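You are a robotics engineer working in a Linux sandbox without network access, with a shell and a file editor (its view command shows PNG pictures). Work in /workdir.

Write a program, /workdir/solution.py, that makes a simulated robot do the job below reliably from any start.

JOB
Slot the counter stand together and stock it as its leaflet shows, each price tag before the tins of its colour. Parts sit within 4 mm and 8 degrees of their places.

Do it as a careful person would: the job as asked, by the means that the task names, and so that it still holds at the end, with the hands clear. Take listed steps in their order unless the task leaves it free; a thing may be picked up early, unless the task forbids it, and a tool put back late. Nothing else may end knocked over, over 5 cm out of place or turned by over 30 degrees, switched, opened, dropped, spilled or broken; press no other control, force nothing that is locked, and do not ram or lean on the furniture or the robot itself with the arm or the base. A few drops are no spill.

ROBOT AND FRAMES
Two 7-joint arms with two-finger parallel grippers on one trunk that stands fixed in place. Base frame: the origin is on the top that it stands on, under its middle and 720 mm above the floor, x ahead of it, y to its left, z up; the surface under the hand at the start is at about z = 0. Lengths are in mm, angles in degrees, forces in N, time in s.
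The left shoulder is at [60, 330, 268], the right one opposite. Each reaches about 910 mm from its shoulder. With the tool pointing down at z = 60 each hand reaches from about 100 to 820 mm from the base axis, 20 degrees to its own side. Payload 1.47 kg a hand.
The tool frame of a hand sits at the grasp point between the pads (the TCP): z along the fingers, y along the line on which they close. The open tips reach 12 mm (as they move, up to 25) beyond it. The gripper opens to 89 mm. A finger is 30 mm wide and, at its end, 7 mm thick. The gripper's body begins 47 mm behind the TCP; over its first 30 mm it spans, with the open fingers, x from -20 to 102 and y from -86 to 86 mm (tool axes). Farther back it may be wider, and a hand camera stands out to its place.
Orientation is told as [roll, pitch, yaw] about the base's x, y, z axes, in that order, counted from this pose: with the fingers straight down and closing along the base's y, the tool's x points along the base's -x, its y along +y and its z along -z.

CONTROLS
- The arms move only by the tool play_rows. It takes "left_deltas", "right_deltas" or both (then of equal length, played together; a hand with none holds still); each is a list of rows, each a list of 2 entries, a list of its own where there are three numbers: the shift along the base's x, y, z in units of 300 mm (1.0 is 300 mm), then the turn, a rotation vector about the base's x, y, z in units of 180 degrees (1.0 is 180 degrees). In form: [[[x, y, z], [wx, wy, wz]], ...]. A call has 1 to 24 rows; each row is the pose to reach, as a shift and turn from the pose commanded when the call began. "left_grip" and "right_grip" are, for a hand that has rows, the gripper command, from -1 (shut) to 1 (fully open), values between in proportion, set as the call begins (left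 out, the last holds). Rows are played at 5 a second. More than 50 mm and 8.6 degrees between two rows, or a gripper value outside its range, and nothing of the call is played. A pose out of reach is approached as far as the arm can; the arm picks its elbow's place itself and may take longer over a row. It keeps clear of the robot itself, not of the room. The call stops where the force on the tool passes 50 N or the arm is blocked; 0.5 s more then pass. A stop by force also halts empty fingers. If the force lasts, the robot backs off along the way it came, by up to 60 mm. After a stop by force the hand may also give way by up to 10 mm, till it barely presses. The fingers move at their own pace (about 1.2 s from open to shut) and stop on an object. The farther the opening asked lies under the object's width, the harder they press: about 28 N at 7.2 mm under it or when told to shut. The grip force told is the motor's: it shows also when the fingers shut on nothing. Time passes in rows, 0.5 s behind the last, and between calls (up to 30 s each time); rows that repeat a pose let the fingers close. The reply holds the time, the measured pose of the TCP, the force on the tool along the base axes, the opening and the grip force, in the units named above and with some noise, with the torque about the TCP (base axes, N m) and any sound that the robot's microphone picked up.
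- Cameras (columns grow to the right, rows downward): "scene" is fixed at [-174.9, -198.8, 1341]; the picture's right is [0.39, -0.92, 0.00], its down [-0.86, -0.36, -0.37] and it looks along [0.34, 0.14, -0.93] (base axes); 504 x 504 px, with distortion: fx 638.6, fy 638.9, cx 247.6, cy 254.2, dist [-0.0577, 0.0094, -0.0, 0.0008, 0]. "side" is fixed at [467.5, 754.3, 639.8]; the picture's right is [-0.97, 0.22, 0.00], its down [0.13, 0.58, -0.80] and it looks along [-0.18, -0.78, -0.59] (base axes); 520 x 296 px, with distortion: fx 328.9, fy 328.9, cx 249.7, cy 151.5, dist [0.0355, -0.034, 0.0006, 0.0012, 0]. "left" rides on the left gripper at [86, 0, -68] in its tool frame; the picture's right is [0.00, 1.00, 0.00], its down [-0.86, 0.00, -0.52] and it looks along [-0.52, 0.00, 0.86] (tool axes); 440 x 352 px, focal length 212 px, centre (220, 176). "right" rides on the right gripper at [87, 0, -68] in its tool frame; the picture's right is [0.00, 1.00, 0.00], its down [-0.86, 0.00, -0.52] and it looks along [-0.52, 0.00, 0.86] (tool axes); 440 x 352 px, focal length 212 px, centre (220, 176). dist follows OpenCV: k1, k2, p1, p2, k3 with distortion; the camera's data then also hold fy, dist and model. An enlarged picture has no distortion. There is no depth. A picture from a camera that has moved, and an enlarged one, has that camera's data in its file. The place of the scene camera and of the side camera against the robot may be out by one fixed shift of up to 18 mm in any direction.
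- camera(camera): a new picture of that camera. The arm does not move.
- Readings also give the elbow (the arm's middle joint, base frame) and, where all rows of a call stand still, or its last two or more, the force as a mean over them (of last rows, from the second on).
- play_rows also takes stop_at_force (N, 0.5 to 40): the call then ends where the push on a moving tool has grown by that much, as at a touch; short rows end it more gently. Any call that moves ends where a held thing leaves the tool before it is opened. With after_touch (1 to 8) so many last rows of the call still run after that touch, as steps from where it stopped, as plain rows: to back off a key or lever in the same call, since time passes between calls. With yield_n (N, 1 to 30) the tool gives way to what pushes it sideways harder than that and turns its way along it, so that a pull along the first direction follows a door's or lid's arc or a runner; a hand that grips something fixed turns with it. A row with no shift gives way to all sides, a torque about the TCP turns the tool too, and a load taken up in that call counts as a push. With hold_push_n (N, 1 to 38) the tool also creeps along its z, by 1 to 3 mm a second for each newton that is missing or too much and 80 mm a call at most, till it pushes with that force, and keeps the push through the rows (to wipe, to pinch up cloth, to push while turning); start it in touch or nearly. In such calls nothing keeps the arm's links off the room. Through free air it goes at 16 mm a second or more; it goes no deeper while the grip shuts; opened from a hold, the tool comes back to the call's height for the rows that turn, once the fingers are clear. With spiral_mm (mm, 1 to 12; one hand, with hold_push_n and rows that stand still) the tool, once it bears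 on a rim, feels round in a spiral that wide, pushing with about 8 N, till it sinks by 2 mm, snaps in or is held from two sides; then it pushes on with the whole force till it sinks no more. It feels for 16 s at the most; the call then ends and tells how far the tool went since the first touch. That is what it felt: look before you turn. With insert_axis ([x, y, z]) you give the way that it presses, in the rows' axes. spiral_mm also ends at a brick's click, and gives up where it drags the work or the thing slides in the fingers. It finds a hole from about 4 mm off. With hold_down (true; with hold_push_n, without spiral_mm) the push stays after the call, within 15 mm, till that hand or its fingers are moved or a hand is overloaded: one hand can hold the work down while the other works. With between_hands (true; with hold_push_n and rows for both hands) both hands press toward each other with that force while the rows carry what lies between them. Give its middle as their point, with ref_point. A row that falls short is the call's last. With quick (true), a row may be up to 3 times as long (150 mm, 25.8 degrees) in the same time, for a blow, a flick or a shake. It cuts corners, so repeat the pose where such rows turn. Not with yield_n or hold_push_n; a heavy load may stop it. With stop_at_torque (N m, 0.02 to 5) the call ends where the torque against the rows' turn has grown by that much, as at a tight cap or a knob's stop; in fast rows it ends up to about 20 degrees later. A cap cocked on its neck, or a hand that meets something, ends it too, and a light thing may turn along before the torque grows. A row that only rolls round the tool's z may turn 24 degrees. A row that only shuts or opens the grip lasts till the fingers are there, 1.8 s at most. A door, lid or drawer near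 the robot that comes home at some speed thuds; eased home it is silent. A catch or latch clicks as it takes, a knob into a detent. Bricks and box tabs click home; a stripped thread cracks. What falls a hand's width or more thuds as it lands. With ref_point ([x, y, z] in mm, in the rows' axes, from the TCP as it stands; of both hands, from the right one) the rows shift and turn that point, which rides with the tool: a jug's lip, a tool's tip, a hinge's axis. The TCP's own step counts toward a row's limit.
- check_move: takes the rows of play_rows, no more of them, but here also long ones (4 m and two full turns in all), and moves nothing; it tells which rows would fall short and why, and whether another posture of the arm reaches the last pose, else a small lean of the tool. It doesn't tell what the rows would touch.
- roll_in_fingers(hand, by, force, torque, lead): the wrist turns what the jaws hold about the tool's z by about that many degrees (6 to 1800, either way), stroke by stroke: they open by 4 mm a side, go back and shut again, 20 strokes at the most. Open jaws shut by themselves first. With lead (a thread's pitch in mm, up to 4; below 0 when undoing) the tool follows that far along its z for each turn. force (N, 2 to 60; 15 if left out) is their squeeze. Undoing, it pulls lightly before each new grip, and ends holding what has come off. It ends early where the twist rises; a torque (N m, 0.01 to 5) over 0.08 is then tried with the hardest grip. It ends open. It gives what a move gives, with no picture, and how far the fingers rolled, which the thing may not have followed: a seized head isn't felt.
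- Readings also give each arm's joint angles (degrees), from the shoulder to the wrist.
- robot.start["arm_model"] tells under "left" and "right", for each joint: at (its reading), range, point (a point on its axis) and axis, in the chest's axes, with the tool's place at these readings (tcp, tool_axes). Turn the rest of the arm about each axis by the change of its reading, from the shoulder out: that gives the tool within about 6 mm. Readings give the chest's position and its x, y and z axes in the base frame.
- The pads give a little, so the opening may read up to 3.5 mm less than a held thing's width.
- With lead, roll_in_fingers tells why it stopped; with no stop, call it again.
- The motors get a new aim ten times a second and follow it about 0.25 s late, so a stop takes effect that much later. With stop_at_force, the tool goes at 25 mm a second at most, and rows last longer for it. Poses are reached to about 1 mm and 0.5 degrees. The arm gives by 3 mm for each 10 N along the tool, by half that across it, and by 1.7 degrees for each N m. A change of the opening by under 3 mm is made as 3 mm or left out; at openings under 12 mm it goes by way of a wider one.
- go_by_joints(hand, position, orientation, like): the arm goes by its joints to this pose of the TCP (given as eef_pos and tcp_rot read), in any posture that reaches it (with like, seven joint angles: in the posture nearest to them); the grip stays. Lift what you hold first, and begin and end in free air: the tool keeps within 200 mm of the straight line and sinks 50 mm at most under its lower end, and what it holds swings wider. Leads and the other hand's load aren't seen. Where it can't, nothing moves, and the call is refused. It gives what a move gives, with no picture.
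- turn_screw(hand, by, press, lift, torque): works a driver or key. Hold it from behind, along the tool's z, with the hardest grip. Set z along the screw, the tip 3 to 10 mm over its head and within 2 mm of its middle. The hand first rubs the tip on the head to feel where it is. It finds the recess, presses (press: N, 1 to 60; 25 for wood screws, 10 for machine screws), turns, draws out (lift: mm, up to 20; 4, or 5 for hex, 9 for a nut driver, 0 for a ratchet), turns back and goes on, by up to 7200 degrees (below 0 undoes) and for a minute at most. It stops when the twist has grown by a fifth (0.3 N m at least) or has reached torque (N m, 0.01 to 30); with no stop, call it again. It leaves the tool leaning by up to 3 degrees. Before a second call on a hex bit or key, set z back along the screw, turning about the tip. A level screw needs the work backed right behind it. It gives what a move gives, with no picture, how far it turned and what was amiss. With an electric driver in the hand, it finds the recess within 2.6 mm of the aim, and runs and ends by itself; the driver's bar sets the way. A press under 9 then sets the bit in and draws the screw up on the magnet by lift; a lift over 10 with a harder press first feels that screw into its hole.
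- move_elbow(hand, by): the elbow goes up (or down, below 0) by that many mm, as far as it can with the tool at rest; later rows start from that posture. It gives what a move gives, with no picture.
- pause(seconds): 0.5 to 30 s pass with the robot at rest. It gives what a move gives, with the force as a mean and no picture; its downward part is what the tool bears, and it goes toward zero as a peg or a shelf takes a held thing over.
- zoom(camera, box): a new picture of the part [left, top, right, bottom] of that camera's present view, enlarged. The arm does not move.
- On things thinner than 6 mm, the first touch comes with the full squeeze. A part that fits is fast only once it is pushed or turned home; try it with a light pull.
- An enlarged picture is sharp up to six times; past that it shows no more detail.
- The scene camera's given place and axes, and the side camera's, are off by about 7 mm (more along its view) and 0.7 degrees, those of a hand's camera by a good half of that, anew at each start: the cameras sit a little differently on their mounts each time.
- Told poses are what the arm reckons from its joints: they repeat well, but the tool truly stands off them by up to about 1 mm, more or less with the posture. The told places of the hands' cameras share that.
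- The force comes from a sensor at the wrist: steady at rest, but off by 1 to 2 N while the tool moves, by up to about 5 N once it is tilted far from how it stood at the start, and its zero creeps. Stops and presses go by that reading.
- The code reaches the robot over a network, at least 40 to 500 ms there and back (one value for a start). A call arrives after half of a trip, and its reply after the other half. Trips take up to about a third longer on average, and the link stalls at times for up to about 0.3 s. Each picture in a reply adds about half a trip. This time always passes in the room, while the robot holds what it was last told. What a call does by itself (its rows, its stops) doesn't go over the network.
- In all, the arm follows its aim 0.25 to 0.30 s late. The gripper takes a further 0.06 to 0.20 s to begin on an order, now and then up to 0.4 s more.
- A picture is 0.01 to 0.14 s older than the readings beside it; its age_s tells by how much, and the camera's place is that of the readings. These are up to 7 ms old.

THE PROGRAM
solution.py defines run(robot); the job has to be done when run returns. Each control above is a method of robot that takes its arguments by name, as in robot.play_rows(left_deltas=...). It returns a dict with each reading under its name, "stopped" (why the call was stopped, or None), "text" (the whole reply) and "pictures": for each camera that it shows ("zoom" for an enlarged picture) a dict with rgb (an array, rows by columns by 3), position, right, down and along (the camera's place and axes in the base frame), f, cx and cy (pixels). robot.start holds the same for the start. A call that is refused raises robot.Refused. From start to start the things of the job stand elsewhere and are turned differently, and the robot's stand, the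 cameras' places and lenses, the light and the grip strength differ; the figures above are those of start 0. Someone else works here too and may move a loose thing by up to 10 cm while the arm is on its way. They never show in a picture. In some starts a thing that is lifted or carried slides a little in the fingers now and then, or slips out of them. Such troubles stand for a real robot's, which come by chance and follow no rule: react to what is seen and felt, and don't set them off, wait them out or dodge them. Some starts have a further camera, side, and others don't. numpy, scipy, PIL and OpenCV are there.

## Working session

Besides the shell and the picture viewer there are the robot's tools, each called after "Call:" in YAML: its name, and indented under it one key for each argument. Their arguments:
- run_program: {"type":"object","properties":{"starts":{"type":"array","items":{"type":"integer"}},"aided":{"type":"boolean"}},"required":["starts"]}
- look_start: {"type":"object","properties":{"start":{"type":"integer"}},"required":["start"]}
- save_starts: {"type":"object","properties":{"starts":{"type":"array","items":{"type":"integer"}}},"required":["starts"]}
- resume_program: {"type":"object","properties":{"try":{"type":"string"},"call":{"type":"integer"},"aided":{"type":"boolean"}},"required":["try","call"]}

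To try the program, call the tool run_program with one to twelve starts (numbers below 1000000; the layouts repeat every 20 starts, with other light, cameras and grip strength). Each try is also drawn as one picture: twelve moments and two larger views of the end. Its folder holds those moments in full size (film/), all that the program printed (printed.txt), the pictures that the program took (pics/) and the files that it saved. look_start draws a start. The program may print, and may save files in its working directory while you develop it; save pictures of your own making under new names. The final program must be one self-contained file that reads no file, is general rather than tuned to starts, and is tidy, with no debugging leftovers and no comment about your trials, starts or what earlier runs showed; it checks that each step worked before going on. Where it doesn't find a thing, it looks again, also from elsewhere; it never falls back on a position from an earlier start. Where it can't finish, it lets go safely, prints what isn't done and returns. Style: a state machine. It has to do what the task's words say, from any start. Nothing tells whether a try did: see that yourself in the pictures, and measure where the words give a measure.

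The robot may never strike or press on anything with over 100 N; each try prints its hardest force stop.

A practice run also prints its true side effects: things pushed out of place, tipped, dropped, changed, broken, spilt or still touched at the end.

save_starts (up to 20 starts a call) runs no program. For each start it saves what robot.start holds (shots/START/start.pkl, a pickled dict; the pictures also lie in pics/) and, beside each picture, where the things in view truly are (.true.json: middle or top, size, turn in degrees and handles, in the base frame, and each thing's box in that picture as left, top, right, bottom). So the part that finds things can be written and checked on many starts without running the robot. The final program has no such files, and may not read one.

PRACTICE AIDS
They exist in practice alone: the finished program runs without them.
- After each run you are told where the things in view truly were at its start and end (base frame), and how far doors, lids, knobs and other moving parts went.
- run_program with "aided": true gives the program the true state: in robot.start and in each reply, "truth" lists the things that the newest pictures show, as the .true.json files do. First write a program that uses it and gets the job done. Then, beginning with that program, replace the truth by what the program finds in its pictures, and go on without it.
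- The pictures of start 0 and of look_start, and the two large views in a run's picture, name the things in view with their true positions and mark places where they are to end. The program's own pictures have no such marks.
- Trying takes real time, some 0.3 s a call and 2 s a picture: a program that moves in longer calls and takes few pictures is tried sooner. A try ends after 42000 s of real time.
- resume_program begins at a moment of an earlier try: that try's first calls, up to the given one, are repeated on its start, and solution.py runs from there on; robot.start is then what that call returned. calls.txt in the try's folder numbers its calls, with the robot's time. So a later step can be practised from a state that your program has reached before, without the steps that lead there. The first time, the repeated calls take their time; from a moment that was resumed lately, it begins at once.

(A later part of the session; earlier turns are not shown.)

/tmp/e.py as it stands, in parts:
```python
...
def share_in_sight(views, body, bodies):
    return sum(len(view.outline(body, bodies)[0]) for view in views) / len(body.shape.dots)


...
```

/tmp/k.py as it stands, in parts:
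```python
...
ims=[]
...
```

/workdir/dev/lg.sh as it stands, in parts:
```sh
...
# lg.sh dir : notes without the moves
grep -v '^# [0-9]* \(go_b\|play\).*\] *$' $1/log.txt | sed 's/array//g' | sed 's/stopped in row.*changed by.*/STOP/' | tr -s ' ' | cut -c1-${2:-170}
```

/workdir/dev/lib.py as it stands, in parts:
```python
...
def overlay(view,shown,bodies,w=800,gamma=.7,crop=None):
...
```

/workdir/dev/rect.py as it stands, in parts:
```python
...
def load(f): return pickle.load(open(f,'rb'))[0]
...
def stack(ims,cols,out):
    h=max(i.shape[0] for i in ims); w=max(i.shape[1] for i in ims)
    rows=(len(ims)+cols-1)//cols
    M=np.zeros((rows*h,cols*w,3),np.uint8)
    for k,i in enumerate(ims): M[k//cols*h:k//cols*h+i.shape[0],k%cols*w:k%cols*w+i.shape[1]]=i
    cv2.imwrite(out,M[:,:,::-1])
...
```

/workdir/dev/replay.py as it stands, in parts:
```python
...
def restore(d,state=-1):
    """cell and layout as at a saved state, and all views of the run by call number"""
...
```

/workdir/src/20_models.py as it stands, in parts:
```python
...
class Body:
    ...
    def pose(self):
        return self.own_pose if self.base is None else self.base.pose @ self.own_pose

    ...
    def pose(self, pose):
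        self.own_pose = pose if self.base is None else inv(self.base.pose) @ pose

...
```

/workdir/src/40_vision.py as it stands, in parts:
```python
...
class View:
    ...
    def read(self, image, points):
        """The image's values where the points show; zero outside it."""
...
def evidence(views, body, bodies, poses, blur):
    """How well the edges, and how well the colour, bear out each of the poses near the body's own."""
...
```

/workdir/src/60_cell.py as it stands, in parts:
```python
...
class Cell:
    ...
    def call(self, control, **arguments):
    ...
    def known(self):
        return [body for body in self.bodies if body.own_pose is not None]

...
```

Call:
run_program:
  starts: [20,23]

```text
start 20: the program ran to its end; ended at 344 s after 204 calls; force stops 0; side effects: none; picture: runs/013_start20/film.png
truly, at the start (base frame, mm): stand foot middle [317.0, -1.0, 27.0], turned -88.0 degrees; sloping side board middle [318.0, 286.0, 65.0], turned -89.0 degrees; sloping side board middle [362.0, 287.0, 65.0], turned -89.0 degrees; low front board middle [230.0, 285.0, 28.0], turned -89.0 degrees; middle board middle [274.0, 286.0, 32.0], turned -89.0 degrees; header board middle [406.0, 288.0, 86.0], turned -89.0 degrees; strawberry price tag middle [216.0, -348.0, 26.0], turned -91.0 degrees; strawberry wafer tin middle [284.0, -273.0, 52.0], turned -91.0 degrees; strawberry wafer tin middle [358.0, -350.0, 52.0], turned -91.0 degrees; pandan price tag middle [218.0, -196.0, 26.0], turned -91.0 degrees; pandan wafer tin middle [283.0, -349.0, 52.0], turned -91.0 degrees; pandan wafer tin middle [360.0, -198.0, 52.0], turned -91.0 degrees; vanilla price tag middle [217.0, -272.0, 26.0], turned -91.0 degrees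; vanilla wafer tin middle [285.0, -197.0, 52.0], turned -91.0 degrees; vanilla wafer tin middle [359.0, -274.0, 52.0], turned -91.0 degrees; strawberry wafer multipack middle [501.0, -406.0, 257.0], turned 87.0 degrees
truly, at the end (base frame, mm): stand foot middle [317.0, -1.0, 27.0], turned -88.0 degrees; sloping side board middle [312.0, 103.0, 69.0], turned 2.0 degrees; sloping side board middle [321.0, -106.0, 69.0], turned 2.0 degrees; low front board middle [230.0, 285.0, 28.0], turned -89.0 degrees; middle board middle [274.0, 286.0, 32.0], turned -89.0 degrees; header board middle [431.0, 135.0, 66.0], turned -78.0 degrees; strawberry price tag middle [216.0, -348.0, 26.0], turned -91.0 degrees; strawberry wafer tin middle [284.0, -273.0, 52.0], turned -91.0 degrees; strawberry wafer tin middle [358.0, -350.0, 52.0], turned -91.0 degrees; pandan price tag middle [218.0, -196.0, 26.0], turned -91.0 degrees; pandan wafer tin middle [283.0, -349.0, 52.0], turned -91.0 degrees; pandan wafer tin middle [360.0, -198.0, 52.0], turned -91.0 degrees; vanilla price tag middle [217.0, -272.0, 26.0], turned -91.0 degrees; vanilla wafer tin middle [285.0, -197.0, 52.0], turned -91.0 degrees; vanilla wafer tin middle [359.0, -274.0, 52.0], turned -91.0 degrees; strawberry wafer multipack middle [501.0, -406.0, 257.0], turned 87.0 degrees
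Setback: the left arm was stopped on its way.
Setback: the header board slipped out of the fingers.
Setback: there is no way to take the header board.
Setback: there is no way to take the header board.
Setback: there is no way to take the header board.
Setback: there is no way to take the header board.
Setback: there is no way to take the header board.
Setback: there is no way to take the header board.
Setback: there is no way to take the header board.
Setback: there is no way to take the header board.
Setback: there is no way to take the header board.
Setback: there is no way to take the header board.
Setback: there is no way to take the header board.
Not done: header board, middle board, front board, strawberry tag, pandan tag, vanilla tag, strawberry tin, pandan tin, vanilla tin, strawberry tin, pandan tin, vanilla tin

start 23: the program ran to its end; ended at 792 s after 495 calls; force stops 0; side effects: none; picture: runs/013_start23/film.png
truly, at the start (base frame, mm): stand foot middle [295.0, -32.0, 27.0], turned 13.0 degrees; sloping side board middle [315.0, 240.0, 65.0], turned -90.0 degrees; sloping side board middle [359.0, 240.0, 65.0], turned -90.0 degrees; low front board middle [227.0, 240.0, 28.0], turned -90.0 degrees; middle board middle [271.0, 240.0, 32.0], turned -90.0 degrees; header board middle [403.0, 240.0, 86.0], turned -90.0 degrees; strawberry price tag middle [220.0, -406.0, 26.0], turned -90.0 degrees; strawberry wafer tin middle [287.0, -330.0, 52.0], turned -90.0 degrees; strawberry wafer tin middle [362.0, -406.0, 52.0], turned -90.0 degrees; pandan price tag middle [220.0, -254.0, 26.0], turned -90.0 degrees; pandan wafer tin middle [287.0, -406.0, 52.0], turned -90.0 degrees; pandan wafer tin middle [362.0, -254.0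, 52.0], turned -90.0 degrees; vanilla price tag middle [295.0, -188.0, 5.0], turned -178.0 degrees; vanilla wafer tin middle [287.0, -254.0, 52.0], turned -90.0 degrees; vanilla wafer tin middle [362.0, -330.0, 52.0], turned -90.0 degrees; counter stand leaflet middle [583.0, 174.0, 133.0], turned -89.0 degrees
truly, at the end (base frame, mm): stand foot middle [297.0, -31.0, 27.0], turned 13.0 degrees; sloping side board middle [194.0, -54.0, 70.0], turned 102.0 degrees; sloping side board middle [404.0, -7.0, 69.0], turned 103.0 degrees; low front board middle [238.0, 342.0, 28.0], turned -89.0 degrees; middle board middle [282.0, 344.0, 32.0], turned -89.0 degrees; header board middle [415.0, 294.0, 86.0], turned -88.0 degrees; strawberry price tag middle [220.0, -406.0, 26.0], turned -90.0 degrees; strawberry wafer tin middle [287.0, -330.0, 52.0], turned -90.0 degrees; strawberry wafer tin middle [362.0, -406.0, 52.0], turned -90.0 degrees; pandan price tag middle [220.0, -254.0, 26.0], turned -90.0 degrees; pandan wafer tin middle [287.0, -406.0, 52.0], turned -90.0 degrees; pandan wafer tin middle [362.0, -254.0, 52.0], turned -90.0 degrees; vanilla price tag middle [295.0, -188.0, 5.0], turned -178.0 degrees; vanilla wafer tin middle [287.0, -254.0, 52.0], turned -90.0 degrees; vanilla wafer tin middle [362.0, -330.0, 52.0], turned -90.0 degrees; strawberry wafer multipack middle [501.0, -456.0, 257.0], turned 87.0 degrees
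Setback: the fingers missed the side board.
Setback: the left arm fell short of its way.
Setback: the left arm fell short of its way.
Setback: the left hand met something.
Setback: the right hand met something.
Setback: the left hand met something.
Setback: the right hand met something.
Setback: the right arm fell short of its way.
Setback: the right arm fell short of its way.
Setback: the right arm fell short of its way.
Setback: the right arm fell short of its way.
Setback: the header board did not go home.
Setback: the header board is not seen in the fingers.
Setback: the header board is not seen in the fingers.
Setback: the header board is not seen in the fingers.
Setback: the header board is not seen in the fingers.
Setback: the header board is not seen in the fingers.
Setback: the header board is not seen in the fingers.
Setback: the header board is not seen in the fingers.
Setback: the header board is not seen in the fingers.
Setback: the header board is not seen in the fingers.
Setback: the header board is not seen in the fingers.
Setback: the header board is not seen in the fingers.
Setback: the header board is not seen in the fingers.
Setback: the header board is not seen in the fingers.
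Setback: the header board is not seen in the fingers.
Setback: the header board is not seen in the fingers.
Setback: the header board is not seen in the fingers.
Setback: the header board is not seen in the fingers.
Setback: the header board is not seen in the fingers.
Setback: the header board is not seen in the fingers.
Setback: the header board is not seen in the fingers.
Setback: the header board is not seen in the fingers.
Setback: the header board is not seen in the fingers.
Setback: the header board is not seen in the fingers.
Setback: the header board is not seen in the fingers.
Setback: the header board is not seen in the fingers.
Setback: the header board is not seen in the fingers.
Setback: the header board is not seen in the fingers.
Setback: the header board is not seen in the fingers.
Not done: header board, middle board, front board, strawberry tag, pandan tag, vanilla tag, strawberry tin, pandan tin, vanilla tin, strawberry tin, pandan tin, vanilla tin
```

```bash
cd /workdir; grep -n '^== ' runs/013_start20/log.txt | sed -n '28,40p' | tr '\n' ';'; echo; awk '/^== 32 /,/^== 38 /' runs/013_start20/log.txt | tr -s ' ' | cut -c1-260
```

```text
179:== 27 reach t 279.30 header board;184:== 28 grasp t 287.00 header board;190:== 29 carry t 295.90 header board;194:== 30 recover t 299.60 header board;196:== 31 recover t 299.60 header board;198:== 32 choose t 301.60 ;205:== 33 recover t 313.00 header board;207:== 34 choose t 327.10 ;209:== 35 recover t 327.10 header board;211:== 36 choose t 328.20 ;213:== 37 recover t 328.20 header board;215:== 38 choose t 329.30 ;217:== 39 recover t 329.30 header board;
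== 32 choose t 301.60 
# 181 go_b l t 306.10 [336.2 49.2 231.9] [ 18. 1.1 -93.3] F [-0.2 0.2 -0.8] gap 12.80 [ 52 -23 0 142 -18 50 149] 
# 186 go_b l t 313.00 [454.6 45.5 235.1] [ 4.3 -9.6 179.3] F [-0.2 0.1 -0.5] gap 12.80 [ 34 8 -3 106 9 73 28] 
search header board 8 merit 0.09 [394.2 33. 263.7 1.5 -2. -92.2] [49.4 4.3 12.1] cpu 2.79
search header board 8 merit 0.17 [418.1 197. 85.6 0.7 -0.1 -95.7] [19.7 63.3 57.4] cpu 4.56
search header board 8 merit 0.45 [399.1 126.7 8.2 -96.4 -0.1 -78.3] [54.8 61.7 60.9] cpu 5.14
!! SETBACK there is no way to take the header board
== 33 recover t 313.00 header board
# 191 play l t 327.10 [454.4 45.3 235.1] [ 4.3 -9.5 179.4] F [-0.2 0.3 -0.4] gap 18.80 [ 34 8 -3 106 9 73 28] 
== 34 choose t 327.10 
!! SETBACK there is no way to take the header board
== 35 recover t 327.10 header board
# 192 play l t 328.20 [454.4 45.4 235. ] [ 4.3 -9.5 179.4] F [-0.1 0.2 -0.3] gap 24.80 [ 34 8 -3 106 9 73 28] 
== 36 choose t 328.20 
!! SETBACK there is no way to take the header board
== 37 recover t 328.20 header board
# 193 play l t 329.30 [454.4 45.4 235. ] [ 4.3 -9.5 179.4] F [-0.1 0. -0.4] gap 30.80 [ 34 8 -3 106 9 73 28] 
== 38 choose t 329.30 
```

View /workdir/runs/013_start20/film.png

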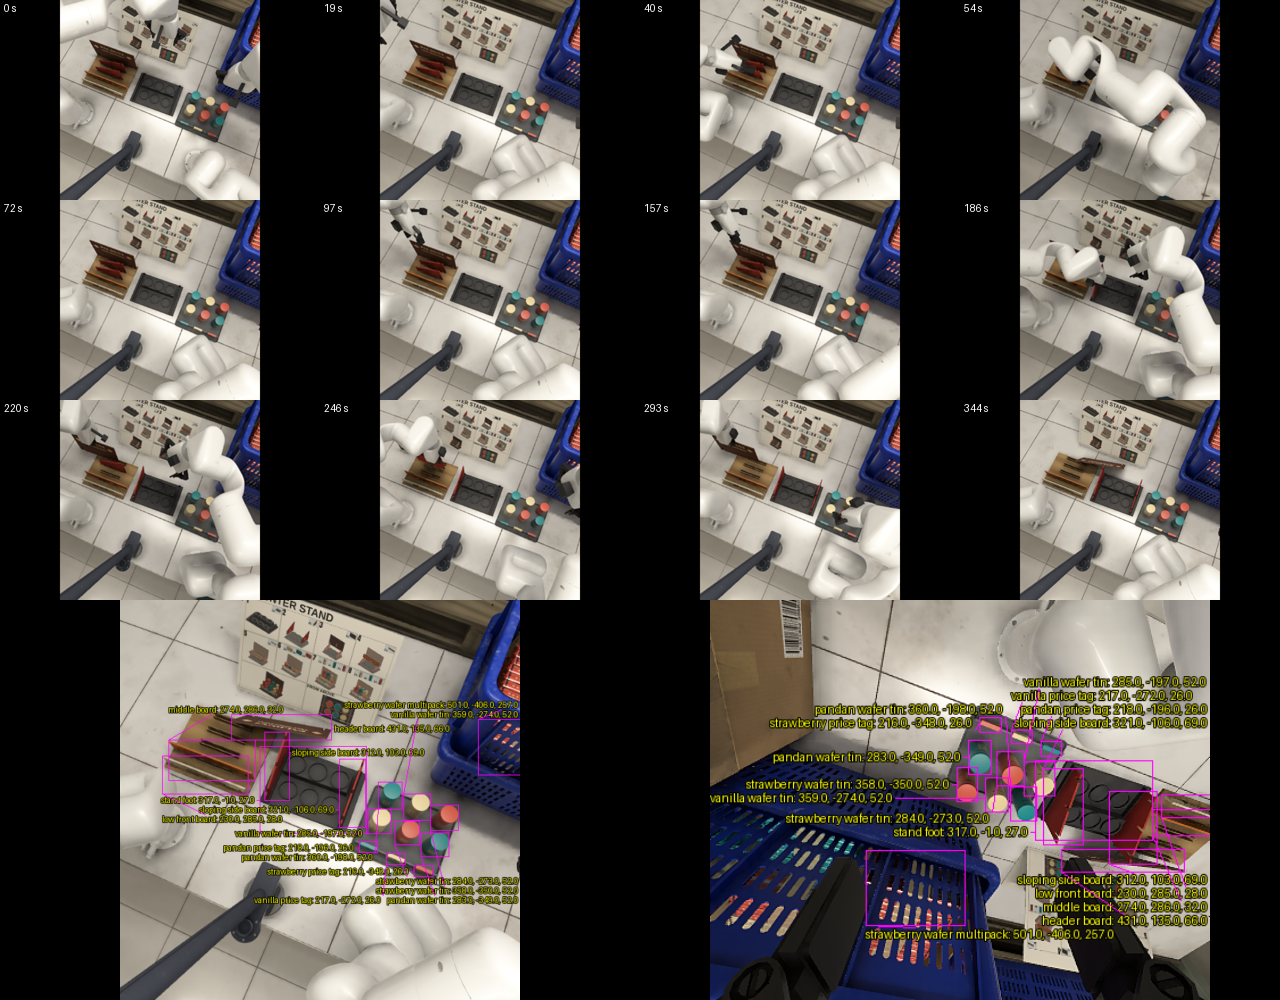

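```bash
cd /workdir && awk '/^== 3 /,/^== 22 /' runs/013_start23/log.txt | tr -s ' ' | sed 's/stopped in row.*changed by.*/STOP/' | grep -v 'go_b' | cut -c1-150 | head -70
```

```text
== 3 choose t 133.90 
MOVE side board right cost 40 [315.4 238.9 64.3 1.4 -0.3 -89.7] -> side board grip [-41. 0. 40.1 0. 0. 180. ]
== 4 reach t 133.90 side board
# 86 play r t 165.10 [ 274.5 -154. 408.4] [ 5.2 -9.3 -99.3] F [-0.3 0.2 0. ] gap 12.90 [ 48 -32 0 116 -10 101 -34] 
 confirm side board 0.76 [-0.5 -0.8 -0.1 0.5 0.2 0.1] [94 94 25]
== 5 grasp t 173.60 side board
# 92 play r t 176.00 [311.5 279.9 149.5] [-2. 0. 90.6] F [-0.4 -0.9 0.1] gap 12.90 [ 69 42 -2 70 -1 67 158] 
# 93 play r t 179.00 [312.6 280.8 103.8] [-2.1 0. 90.1] F [-0.1 -0.4 0.5] gap 12.90 [ 69 44 -2 73 -1 61 158] 
# 94 play r t 180.30 [312.6 280.8 103.8] [-2.1 0. 90.1] F [ 0.1 -0.3 0.3] gap 0.00 [ 69 44 -2 73 -1 61 158] 
!! SETBACK the fingers missed the side board
== 6 recover t 180.30 side board
# 95 play r t 181.50 [312.6 280.8 103.8] [-2. 0. 90.1] F [ 0. -0.5 0.4] gap 12.90 [ 69 44 -2 73 -1 61 158] 
# 96 play r t 183.20 [311.4 280.8 145.3] [-2.1 -0.1 90.2] F [ 0. -0.1 0.1] gap 12.90 [ 69 42 -2 71 -1 66 158] 
== 7 choose t 183.20 
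search side board 8 merit 0.60 [314.4 238.7 63.4 -0.9 -0.6 -91.1] [80.6 82.2 50.9] cpu 1.99
search side board 8 merit 0.57 [360.4 240.6 65.7 -0.1 0.1 -90.3] [ 63.5 79.1 119.1] cpu 3.17
MOVE side board left cost 36 [317.8 232.7 65.3 6.9 -0.2 -87.5] -> side board grip [11. 0. 20.1 0. 0. 0. ]
== 8 reach t 202.00 side board
# 114 play l t 211.00 [334.1 349.8 287.4] [ 20.7 -2.2 -160.2] F [ 0.1 0.3 -0.3] gap 12.90 [-22 -41 0 144 21 81 -6] 
 confirm side board 0.63 [ 2.1 1.3 -0.4 -0.4 -0.2 -0.2] [78 92 46]
== 9 grasp t 214.40 side board
# 117 play l t 215.60 [312.5 219.9 131. ] [ 6.5 -0.6 -87.9] F [ 0.2 -0.1 -0.6] gap 12.90 [ 25 -37 0 168 -3 43 119] 
# 118 play l t 218.60 [317.2 220. 84.8] [ 6.4 -0.6 -87.4] F [ 0.2 0.4 -0.3] gap 12.90 [ 23 -27 1 171 -4 30 120] 
# 119 play l t 220.10 [316.6 220.1 84. ] [ 5.6 -0.5 -87.6] F [-0.8 0.7 -0.4] gap 5.30 [ 24 -26 1 170 -4 31 119] 
# 120 play l t 222.10 [316.9 219.7 115.2] [ 6.4 -0.5 -87.6] F [ 0. -0.5 -4.4] gap 4.90 [ 24 -34 1 169 -3 39 119] 
# 121 play l t 223.20 [317.9 219.8 140. ] [ 6.5 -0.4 -87.5] F [-0.1 0.1 -4.7] gap 5.30 [ 24 -37 1 166 -3 45 119] 
== 10 carry t 223.20 side board
== 11 aim t 228.60 side board
# 126 play l t 231.70 [190.3 -45.9 111.2] [ -0.1 -0.1 102.4] F [ 0. 0.5 -0.5] gap 5.30 [ 70 -3 1 142 0 42 -7] 
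 gauge side board 0.54 [ 0.5 1.1 -1.4 -0.1 0.5 -0. ] [51 88 58]
hold err [ 0.6 1.1 -1.2 -0.1 0.4 -0.1]
== 12 lower t 239.40 side board
# 132 play l t 241.50 [190.9 -46.3 104.6] [ 0.4 -0.4 102.8] F [ 0.4 0.3 -1. ] gap 5.30 [ 70 -2 1 141 1 41 -7] 
# 133 play l t 242.30 [190.8 -46.2 104.8] [ 0.4 -0.4 102.8] F [ 0.3 0.1 -1. ] gap 5.30 [ 70 -2 1 141 1 41 -7] 
# 134 play l t 243.20 [191.7 -45.9 105.8] [ -0.1 -0.5 102.4] F [ 0.2 0.2 -0.9] gap 5.30 [ 70 -2 1 141 0 41 -7] 
# 135 play l t 244.10 [191.1 -46.1 104.2] [ 0.4 -0.5 102.9] F [ 0.3 0. -0.6] gap 5.30 [ 70 -2 1 141 1 41 -7] 
# 136 play l t 247.10 [191.5 -47.3 92.5] [ 0.3 0.3 102.8] F [ 0.6 -1.4 -0.8] gap 4.90 [ 70 0 1 142 1 38 -7] STOP
# 137 play l t 249.70 [191.8 -48.5 87.1] [ 0.1 -0.1 102.7] F [-1.7 5.6 27.4] gap 4.90 [ 69 1 1 142 0 37 -7] 
!! SETBACK the left arm fell short of its way
== 13 recover t 249.70 side board
# 138 play l t 252.20 [190.7 -45. 152.9] [ 0.2 -0.8 102.7] F [ 0.4 0. -0.9] gap 4.90 [ 68 -7 2 138 1 50 -7] 
!! SETBACK the left arm fell short of its way
== 14 recover t 252.20 side board
== 15 carry t 252.20 side board
== 16 aim t 253.10 side board
# 141 play l t 256.10 [191.3 -45.2 111.3] [ 0.2 -0.4 102.7] F [ 0.4 -0.2 -0.8] gap 4.90 [ 68 -3 3 141 0 42 -7] 
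 gauge side board 0.74 [-9.3 -0.1 8.3 0.3 4.9 -0.2] [92 96 59]
hold err [-8.4 1. 7.1 0.3 5.4 -0.3]
== 17 lower t 256.10 side board
# 144 play l t 260.80 [189.7 -38.7 99. ] [ -0.2 -5.4 103.2] F [ 0.3 0. -1. ] gap 4.90 [ 68 1 3 139 -1 46 -5] 
# 145 play l t 261.70 [189.9 -38.7 97.9] [ -0.2 -5.4 102.7] F [ 0.2 -0.1 -0.8] gap 4.90 [ 68 1 3 139 -1 46 -6] 
# 146 play l t 262.60 [188.1 -38.2 98.7] [ -0.2 -5.4 102.7] F [ 0.1 -0.4 -1.1] gap 4.90 [ 68 0 3 139 -1 46 -5] 
# 147 play l t 263.40 [190.8 -38.4 98.5] [ -0.1 -5.9 103.2] F [ 0.2 -0.2 -0.9] gap 4.90 [ 68 1 3 138 -1 47 -5] 
# 148 play l t 266.80 [189.5 -38.7 81.3] [ -0.1 -5.6 103.1] F [-0.4 0.7 0.8] gap 4.90 [ 68 3 3 139 -1 43 -5] STOP
# 149 play l t 267.60 [189.1 -38.2 81.8] [ -0.1 -5.1 102.8] F [-0.1 -1.8 0.5] gap 5.30 [ 68 3 3 140 -1 43 -5] 
depth -0.50
== 18 release t 267.60 side board
# 150 play l t 268.70 [189. -38. 81.7] [ -0.1 -5.2 102.7] F [ 0.1 -0.1 -0.7] gap 12.90 [ 68 3 3 140 -1 43 -5] 
# 151 play l t 270.50 [189.2 -37.8 126.4] [ -0.1 -5.1 102.8] F [ 0.3 -0.1 -0.7] gap 12.90 [ 67 -3 4 138 -1 51 -6] 
== 19 check t 270.50 side board
 gauge side board 0.67 [ 0.2 0.2 -0.5 0.5 -0.3 0.2] [90 82 80]
sits side board True [ 0.4 0.8 -1. 0.5 0.1 0.1]
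# 154 play l t 275.50 [189.4 -38. 166.5] [ -0.1 -5.1 102.8] F [ 0.2 -0.2 -0.9] gap 12.90 [ 67 -7 4 134 0 58 -6] 
== 20 choose t 275.50 
MOVE header board left cost 97 [403.4 239.2 83.7 0.2 0.1 -90.3] -> [404. 347.4 83.7 0.2 0.1 -90.3] grip [ 0. 0. 64.6 0. 0. 180. ]
== 21 reach t 275.50 header board
 confirm header board 0.40 [-0.6 7.2 -1.4 3.1 0. 1.8] [73 45 24]
== 22 choose t 286.70 
```

```bash
cd /workdir && awk '/^== 28 /,/^== 32 /' runs/013_start20/log.txt | tr -s ' ' | cut -c1-330; python3 - <<'E'
import pickle
c=pickle.load(open('/workdir/runs/013_start20/calls.pkl','rb'))
for i,(n,k,r) in enumerate(c):
    if not isinstance(r,str) and r.get('stopped') and n=='go_by_joints': print(i,r['text'][:900]); print([k for k in r])
E
awk '/^== 21 /,/^== 50 /' runs/013_start23/log.txt | tr -s ' ' | sed 's/stopped in row.*changed by.*/STOP/' | grep -v 'go_b\|^== \|\] *$' | cut -c1-150 | head -50
```

```text
== 28 grasp t 287.00 header board
# 173 play l t 288.20 [403. 401.2 194.4] [ -0.2 0. -88.4] F [ 0. 0.1 -0.2] gap 12.80 [-11 -21 -1 143 0 58 80] 
# 174 play l t 291.20 [403.4 401.4 148.5] [ 0.1 0.2 -88.5] F [ 0.7 -0.1 -0.3] gap 12.80 [-11 -17 -1 148 0 48 80] 
# 175 play l t 292.90 [403.4 401.4 148.4] [ 0. 0.2 -88.7] F [ 0. 0.1 -0.4] gap 4.80 [-11 -17 -1 148 0 48 80] 
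# 176 play l t 294.90 [402.9 401.6 179. ] [ 0.1 0.2 -88.7] F [ 0.2 0.1 -1.8] gap 4.80 [-11 -20 -1 145 0 54 80] 
# 177 play l t 295.90 [403.6 400.6 203.3] [ 0.1 0.2 -88.7] F [ 0.2 -0.1 -1.5] gap 4.80 [-11 -22 0 143 0 59 80] 
== 29 carry t 295.90 header board
# 178 go_b l t 298.20 [453.8 210.4 272.7] [ 0.1 0.4 -88. ] F [ 0.2 0. -1.2] gap 4.80 [ 16 -13 1 123 0 70 109] 
# 179 go_b l t 299.60 [399.6 29.1 327.4] [ 0.3 0.5 -88.2] F [-1.6 -2.6 0.1] gap 0.00 [ 39 -5 3 106 0 79 134] OFF 6 stopped (left hand): the held thing left the tool; the commanded pose is now the measured one heard: thud
!! SETBACK the left arm was stopped on its way
== 30 recover t 299.60 header board
!! SETBACK the header board slipped out of the fingers
== 31 recover t 299.60 header board
# 180 play l t 301.60 [402. 31. 327.6] [ 0.4 0.5 -88. ] F [ 0.1 -0.6 -0.1] gap 12.80 [ 39 -5 3 106 0 79 133] 
== 32 choose t 301.60 
179 time_s: 299.6
left_eef_pos: [399.6, 29.1, 327.4]
left_tcp_rot: [0.3, 0.5, -88.2]
left_ft_force: [-1.6, -2.6, 0.1]
left_ft_torque: [0.29, -0.15, 0.04]
left_finger_gap: 0.0
left_gripper_force: 22.9
left_joint angles: [38.9, -4.9, 2.7, 106.1, -0.3, 79.0, 133.5]
left_elbow: [79.1, 310.8, 564.0]
right_eef_pos: [243.3, -239.3, 303.5]
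right_tcp_rot: [5.3, -26.5, 50.3]
right_ft_force: [-0.1, -0.4, 0.2]
right_ft_torque: [0.03, -0.07, -0.02]
right_finger_gap: 88.8
right_gripper_force: 0.0
right_joint angles: [-4.7, -76.5, 1.0, 159.0, 25.6, 86.4, 125.0]
right_elbow: [-212.0, -307.0, 387.0]
chest position: [0.1, -0.2, 267.9]
chest axes: [[1.0, -0.0003, 0.0001], [0.0003, 1.0, 0.0001], [-0.0001, -0.0001, 1.0]]
heard: thud
stopped (left hand): the held thing left the tool; the commanded pose is now the measured one
['stopped', 'text', 'time_s', 'left_eef_pos', 'left_tcp_rot', 'left_ft_force', 'left_ft_torque', 'left_finger_gap', 'left_gripper_force', 'left_joint angles', 'left_elbow', 'right_eef_pos', 'right_tcp_rot', 'right_ft_force', 'right_ft_torque', 'right_finger_gap', 'right_gripper_force', 'right_joint angles', 'right_elbow', 'chest position', 'chest axes', 'heard', 'stopped (left hand)', 'pictures']
# 167 play l t 305.60 [407.5 347.5 146.7] [-3.9 0.1 91.9] F [ 0.6 -0.1 -0.5] gap 5.30 [ 8 -20 -11 152 -5 44 -87] STOP
depth -0.08
# 180 play l t 324.90 [377.9 172.4 116.9] [ -1.5 0.6 -89.4] F [ 0.7 -0.4 -0.2] gap 12.90 [ 24 -11 2 148 1 44 116] STOP
!! SETBACK the left hand met something
# 189 play r t 340.10 [379.7 174.9 119.6] [ -2.2 1.3 -89.7] F [-0.6 -0.2 1.1] gap 12.90 [ 55 31 3 93 1 56 -34] STOP
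!! SETBACK the right hand met something
# 201 play l t 360.90 [377.7 203.7 138.9] [ -2.6 30.9 -90.8] F [ 0.2 -0.9 0.1] gap 12.90 [ 34 -2 2 135 -25 70 140] STOP
!! SETBACK the left hand met something
# 213 play r t 381.10 [380.4 206.9 141.5] [ -2.1 31.2 -90.4] F [-0.6 -0.6 0.2] gap 12.90 [ 53 22 4 111 41 27 -68] STOP
!! SETBACK the right hand met something
```

```bash
cd /workdir && cat > dev/pv.py <<'E'
# pv.py dir state out call[:names] ... : overlays of views with the model at that state
exec(open('/workdir/dev/replay.py').read())
cell,lay,V=restore(sys.argv[1],int(sys.argv[2])); ims=[]
if len(sys.argv)==3: print({k:(v.camera.name[0],int(v.focal)) for k,v in V.items()})
for a in sys.argv[3:]:
    k,*n=a.split(':'); v=V[int(k)]; sh=[b for b in cell.known() if n and any(x in b.name for x in n)]
    ims.append(overlay(v,sh,cell.known(),520))
if ims: stack(ims,min(3,len(ims)) if len(ims)!=4 else 2,'/workdir/my/m.png')
E
grep zoom runs/013_start23/calls.txt | awk '{print $1}' | tr '\n' ' ' | cut -c1-700
```

```text
6 7 8 9 14 15 16 17 18 19 22 23 24 25 26 27 29 30 31 32 38 39 40 41 42 43 45 46 47 48 49 50 53 54 55 56 59 60 63 65 66 67 68 70 71 72 73 75 76 77 78 82 83 84 85 91 104 105 106 107 110 111 112 113 116 125 127 131 140 142 143 152 153 159 161 171 176 178 187 199 211 218 227 229 232 241 243 244 253 255 256 265 266 271 278 280 281 290 291 296 307 309 312 321 323 324 327 329 330 333 335 336 339 341 342 345 347 348 351 353 354 357 359 360 363 365 366 369 371 372 375 377 378 381 383 384 387 389 390 393 395 396 399 401 402 405 407 408 411 413 414 417 419 420 423 425 426 429 431 432 435 437 438 441 443 444 447 449 450 453 455 456 459 461 462 465 467 468 471 473 474 477 479 480 483 485 486 
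```

```bash
cd /workdir && awk '/^== 10 /,/^== 11 /' runs/013_start23/log.txt | tr -s ' ' | cut -c1-200;  awk '/^== 21 /,/^== 29 /' runs/013_start23/log.txt | tr -s ' ' | cut -c1-150; python3 dev/pv.py runs/013_start23 21 91:rack 116:rack 159:rack 161:rack 171:rack 176:rack
```

```text
== 10 carry t 223.20 side board
# 122 go_b l t 224.50 [318.5 220.1 190.4] [ 6.9 0.1 -87.6] F [ 0. 0.1 -0.8] gap 5.30 [ 25 -43 0 161 -4 56 119] 
# 123 go_b l t 226.60 [257.4 152.3 408.5] [ -0.1 0. -166.1] F [ 0.3 -0.1 -0.9] gap 5.30 [ 40 -38 1 120 1 98 55] 
# 124 go_b l t 228.60 [190.8 -44.4 158.7] [ -0.1 0.1 102.8] F [ 0.4 -0.2 -0.5] gap 5.30 [ 70 -9 0 139 0 50 -6] 
== 11 aim t 228.60 side board
== 21 reach t 275.50 header board
# 155 go_b l t 282.60 [165. 86.3 408.5] [ -0.1 0.2 107.2] F [ 0.1 0.2 -0.9] gap 12.90 [ 64 -38 1 120 1 98 -7] 
# 156 go_b l t 284.10 [257.4 152.7 408.4] [ 0. 0.1 97.2] F [ 0.2 0.1 -0.4] gap 12.90 [ 41 -38 0 120 0 98 -41] 
# 157 go_b l t 285.70 [403.2 238.7 253.4] [-0.1 0.1 90. ] F [ 0.1 -0.1 -0.6] gap 12.90 [ 16 -23 -1 136 0 68 -75] 
# 158 go_b l t 286.70 [402.6 238.9 202.7] [-0.2 0. 90. ] F [ 0.2 0. -0.4] gap 12.90 [ 16 -21 -1 142 0 59 -75] 
 confirm header board 0.40 [-0.6 7.2 -1.4 3.1 0. 1.8] [73 45 24]
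== 22 choose t 286.70 
MOVE header board left cost 98 [410.6 239.8 82.4 3.3 0.1 -88.5] -> [411.3 347.4 82.4 3.3 0.1 -88.5] grip [ 0. 0. 64.6 0. 0. 180. ]
== 23 reach t 286.70 header board
# 160 go_b l t 292.70 [403.5 239.4 201.8] [-3.3 0. 91.2] F [ 0.1 -0.1 -0.4] gap 12.90 [ 15 -23 0 145 -1 55 -73] 
 confirm header board 0.41 [ 0. 1.2 0.1 0.9 -0.2 -0.1] [75 42 24]
== 24 grasp t 292.70 header board
# 162 play l t 294.00 [404.1 239.6 192. ] [-3.8 -0.2 91.7] F [ 0.7 0. -0.2] gap 12.90 [ 15 -22 0 146 -2 53 -72] 
# 163 play l t 297.00 [407.3 239.2 146. ] [-4.4 0.1 91.7] F [ 0. 0. -0.2] gap 12.90 [ 15 -18 0 151 -2 43 -72] 
# 164 play l t 298.30 [407. 239.5 146.8] [-4.1 0.1 91.6] F [ 0.8 0.1 -0.3] gap 5.30 [ 15 -18 0 150 -2 43 -72] 
== 25 slide t 298.30 header board
# 165 play l t 299.10 [406.7 239.3 147.6] [-4.2 0.1 91.6] F [ 0.2 -0.3 -2.4] gap 5.30 [ 15 -18 0 150 -2 43 -72] 
# 166 play l t 304.20 [406.3 347.7 148. ] [-4.2 0.2 91.8] F [ 0.2 -1.1 -2.4] gap 5.30 [ 8 -21 -11 152 -5 44 -87] 
== 26 lower t 304.20 header board
# 167 play l t 305.60 [407.5 347.5 146.7] [-3.9 0.1 91.9] F [ 0.6 -0.1 -0.5] gap 5.30 [ 8 -20 -11 152 -5 44 -87] stopped in row 4 (left hand): the for
# 168 play l t 306.40 [407.4 347.5 146.7] [-3.9 0.1 91.7] F [ 0.7 -0.2 0.1] gap 5.30 [ 8 -20 -11 152 -5 44 -87] 
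depth -0.08
== 27 release t 306.40 header board
# 169 play l t 307.70 [407.3 347.4 146.7] [-4.4 -0.1 91.2] F [ 0.3 -0.1 -0.2] gap 12.90 [ 8 -21 -11 153 -6 43 -87] 
# 170 play l t 309.50 [403.1 347.1 192.5] [-4.5 -0.1 91.2] F [ 0.2 -0.1 -0.2] gap 12.90 [ 8 -26 -10 149 -6 53 -87] 
== 28 check t 309.50 header board
 confirm header board 0.59 [ 0.2 -0.6 -0.3 -0. -0.2 -0.2] [90 67 39]
# 172 play l t 311.00 [401.3 346.7 212.4] [-4.5 -0.1 91.2] F [ 0.4 -0.7 -0.6] gap 12.90 [ 8 -28 -10 147 -6 57 -87] 
== 29 choose t 311.00 
```

View /workdir/my/m.png

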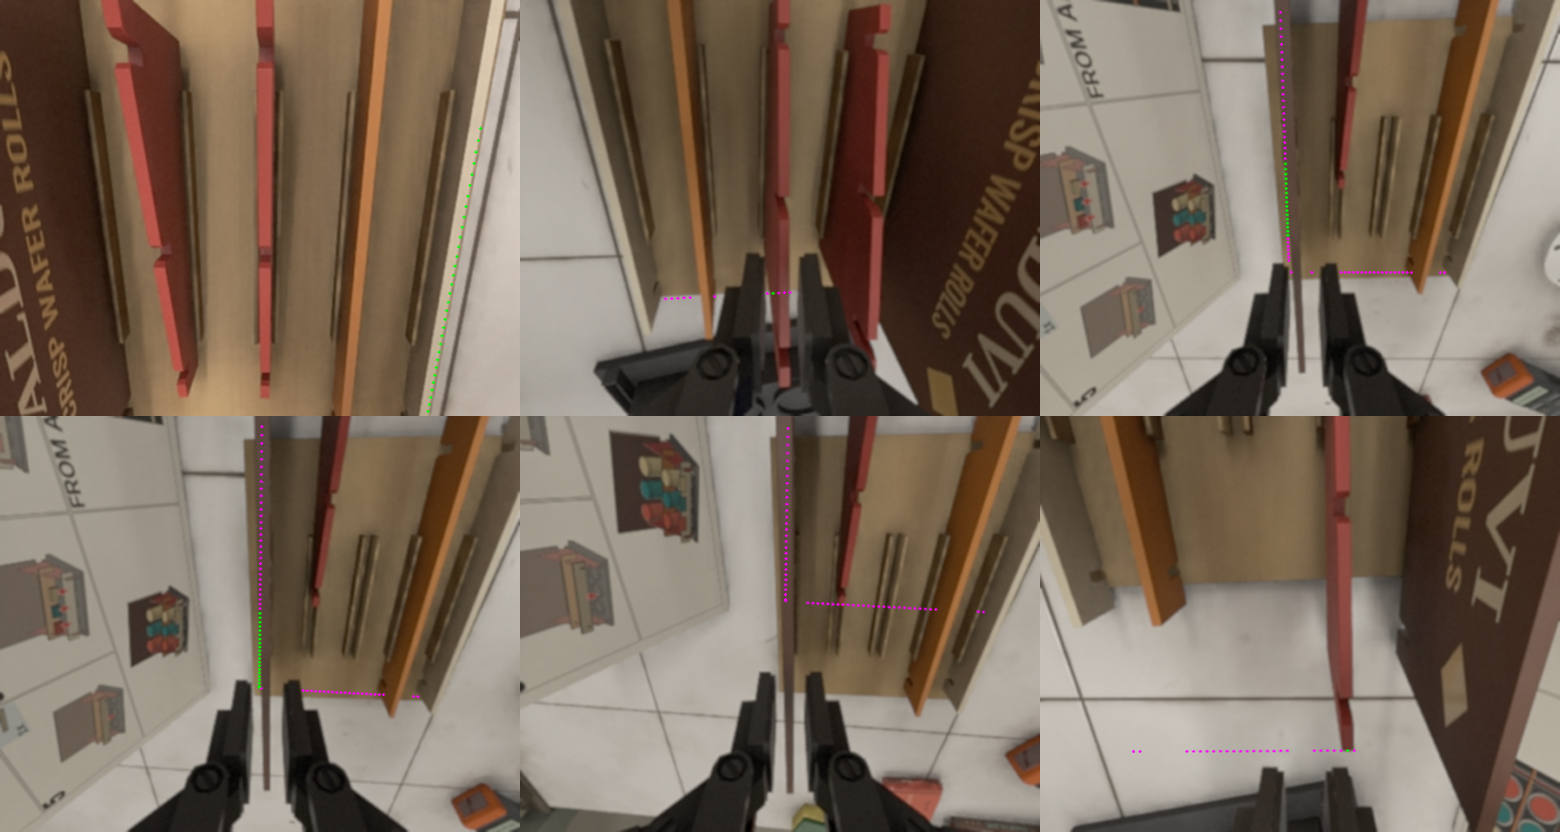

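```bash
cd /workdir && cat > dev/d3.py <<'E'
exec(open('/workdir/dev/replay.py').read())
from collections import defaultdict
S=defaultdict(list)
for d in sys.argv[1:]:
    st=pickle.load(open(d+'/states.pkl','rb')); cell,lay,V=restore(d,3)
    for i,(label,n,cams,bodies) in enumerate(st[:160]):
        if label not in('aim','reach'): continue
        for b,(name,p,based) in zip(cell.bodies,bodies): b.base=None; b.pose=p
        ks=[k for k in V if n<=k<st[i+1][1]][:1]
        if not ks or (label=='aim' and st[i-2][0]=='recover'): continue
        v=[V[ks[0]]]
        for p in lay.parts:
            if p.pose is None: continue
            sh=share_in_sight(v,p,cell.known())
            if sh>0.15: S[p.name].append((*evidence(v,p,cell.known(),p.pose[None],2)[:,0],sh,i))
for k,a in S.items():
    a=np.array(a); print(k,len(a),'edge',np.percentile(a[:,0],[0,10,50]),'col',np.percentile(a[:,1],[0,10,50]),a[a[:,1].argmin()])
E
python3 dev/d3.py runs/012_start0; python3 dev/d3.py runs/013_start20; grep '^search' runs/013_start23/log.txt | head -34 | tr -s ' ' | cut -c8-110
```

```text
side board 13 edge [0.29 0.43 0.53] col [0.61 0.73 0.84] [ 0.51  0.61  0.48 16.  ]
middle board 11 edge [0.34 0.47 0.59] col [0.25 0.32 0.82] [ 0.69  0.25  0.21 42.  ]
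front board 13 edge [0.27 0.4  0.52] col [0.34 0.46 0.64] [ 0.63  0.34  0.22 62.  ]
pandan tag 5 edge [0.18 0.22 0.33] col [0.38 0.42 0.59] [  0.72   0.38   0.35 149.  ]
header board 3 edge [0.38 0.43 0.64] col [0.33 0.39 0.59] [ 0.7   0.33  0.26 31.  ]
pandan tin 4 edge [0.35 0.36 0.42] col [0.51 0.57 0.71] [ 0.47  0.51  0.48 74.  ]
strawberry tag 3 edge [0.61 0.62 0.67] col [0.6  0.61 0.66] [ 0.67  0.6   0.52 71.  ]
vanilla tag 4 edge [0.13 0.14 0.22] col [0.04 0.04 0.05] [  0.13   0.04   0.23 149.  ]
vanilla tin 2 edge [0.13 0.16 0.25] col [0.29 0.33 0.48] [ 0.13  0.29  0.26 74.  ]
strawberry tin 1 edge [0.35 0.35 0.35] col [0.81 0.81 0.81] [  0.35   0.81   0.22 149.  ]
side board 5 edge [0.48 0.5  0.6 ] col [0.62 0.66 0.71] [ 0.62  0.62  0.35 19.  ]
middle board 5 edge [0.46 0.48 0.6 ] col [0.75 0.77 0.8 ] [0.46 0.75 0.17 7.  ]
front board 5 edge [0.42 0.43 0.49] col [0.4  0.5  0.65] [0.44 0.4  0.18 7.  ]
header board 2 edge [0.64 0.65 0.7 ] col [0.38 0.4  0.49] [ 0.75  0.38  0.25 27.  ]
pandan tin 1 edge [0.58 0.58 0.58] col [0.83 0.83 0.83] [ 0.58  0.83  0.31 22.  ]
stand foot 4 merit 0.63 [290.5 -38. 0. 0. 0. 12.5] [ 87.7 98.6 117.2] cpu 5.05
stand foot 1 merit 0.57 [295.9 -28.1 -3.2 -0.2 -0.5 12.7] [82. 96.8 66.6] cpu 2.91
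stand foot 1 merit 0.57 [298.2 -31.6 -2. -0.5 -0. 12.9] [79. 97.3 65.1] cpu 2.33
stand foot 1 merit 0.53 [293.8 -34.2 -4.8 -0.7 -0.1 12.8] [75.3 97.2 67. ] cpu 2.42
stand foot 1 merit 0.54 [296.6 -35.4 2.6 -0.5 0.4 13.1] [84.2 94.5 65.9] cpu 2.04
stand foot 1 merit 0.53 [298.2 -29.8 2.5 0.1 -0.5 13.2] [83.8 94.7 64.9] cpu 1.98
stand foot 1 merit 0.55 [294.9 -34.6 -4.2 -0.2 -0.3 13.1] [85.2 95.5 68. ] cpu 1.68
stand foot 1 merit 0.59 [289.9 -38.5 4.1 -0.1 -0.5 12.5] [89.7 97.1 71.2] cpu 1.67
board rack 10 merit 0.46 [327.9 239.1 0. 0. 0. -90.2] [ 69.2 56. 358.4] cpu 6.15
header board 8 merit 0.70 [403.4 239.2 83.7 0.2 0.1 -90.3] [ 93.4 86. 102.2] cpu 3.35
side board 8 merit 0.63 [317.8 232.7 65.3 6.9 -0.2 -87.5] [ 69.1 81.6 129.8] cpu 3.25
side board 8 merit 0.61 [315.4 238.9 64.3 1.4 -0.3 -89.7] [73. 78.3 90.4] cpu 2.93
middle board 8 merit 0.75 [269.7 239. 30.3 -3.5 -0.1 -90.5] [96.1 82.4 81. ] cpu 2.67
front board 8 merit 0.67 [227.3 238.5 26.7 0.2 -0.1 -90.4] [94.3 81.4 92. ] cpu 2.64
strawberry tin 10 merit 0.44 [ 286.6 -328.8 51. 0.1 -0.3 -90. ] [ 69.9 58.7 595.8] cpu 3.23
strawberry tin 10 merit 0.39 [404.9 290.9 24.3 90.4 -0. 74.5] [ 65.6 55.1 127.1] cpu 2.68
pandan tin 10 merit 0.56 [ 361.6 -254.1 50.5 0.4 -0.1 -90. ] [ 77.1 85.3 782.3] cpu 3.46
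vanilla tin 10 merit 0.59 [ 286. -254.6 50.3 -0.2 -0.2 -90. ] [ 71.2 82.9 694.8] cpu 3.74
strawberry tin 10 merit 0.50 [ 360.8 -404.4 50.8 0.1 -0.8 -90. ] [ 83.8 71.3 482.3] cpu 3.16
pandan tin 10 merit 0.53 [ 286.3 -403.8 51.3 0.8 -0. -90. ] [ 87.2 79.9 276. ] cpu 3.05
vanilla tin 10 merit 0.43 [ 361.2 -331.6 49.7 0.1 -0.4 -90. ] [ 57.2 68.4 552.1] cpu 3.93
vanilla tin 10 merit 0.22 [ 393.5 -343.2 25. 89.9 0. 85.4] [ 33.7 56. 306.2] cpu 3.89
tray 12 merit 0.56 [ 293.9 -330.9 0. 0. 0. -90.3] [ 68.2 86.1 216.5] cpu 5.00
strawberry tag 12 merit 0.62 [ 218.7 -405.2 26. -0.6 -0.2 -90.5] [ 89.2 87.3 144.1] cpu 2.12
pandan tag 12 merit 0.64 [ 219.9 -253.3 26.4 -0.4 0.1 -90.5] [ 92.6 94.7 148.7] cpu 2.13
vanilla tag 12 merit 0.05 [ 217.5 -295.9 25.8 -0.3 0. -90.7] [46.9 2.8 86. ] cpu 1.77
vanilla tag 12 merit 0.34 [ 295.4 -181.6 13.8 1. -0.1 1.6] [ 52.2 81.3 189.5] cpu 4.59
vanilla tag 12 merit 0.59 [ 295.2 -187.4 5.3 90.2 0.2 1.3] [ 88.1 72.4 198.4] cpu 4.09
vanilla tag 12 merit 0.57 [ 295.2 -188.2 7.2 -61.7 1.1 1.3] [ 86.9 77.8 198.9] cpu 4.62
side board 8 merit 0.60 [314.4 238.7 63.4 -0.9 -0.6 -91.1] [80.6 82.2 50.9] cpu 1.99
side board 8 merit 0.57 [360.4 240.6 65.7 -0.1 0.1 -90.3] [ 63.5 79.1 119.1] cpu 3.17
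```

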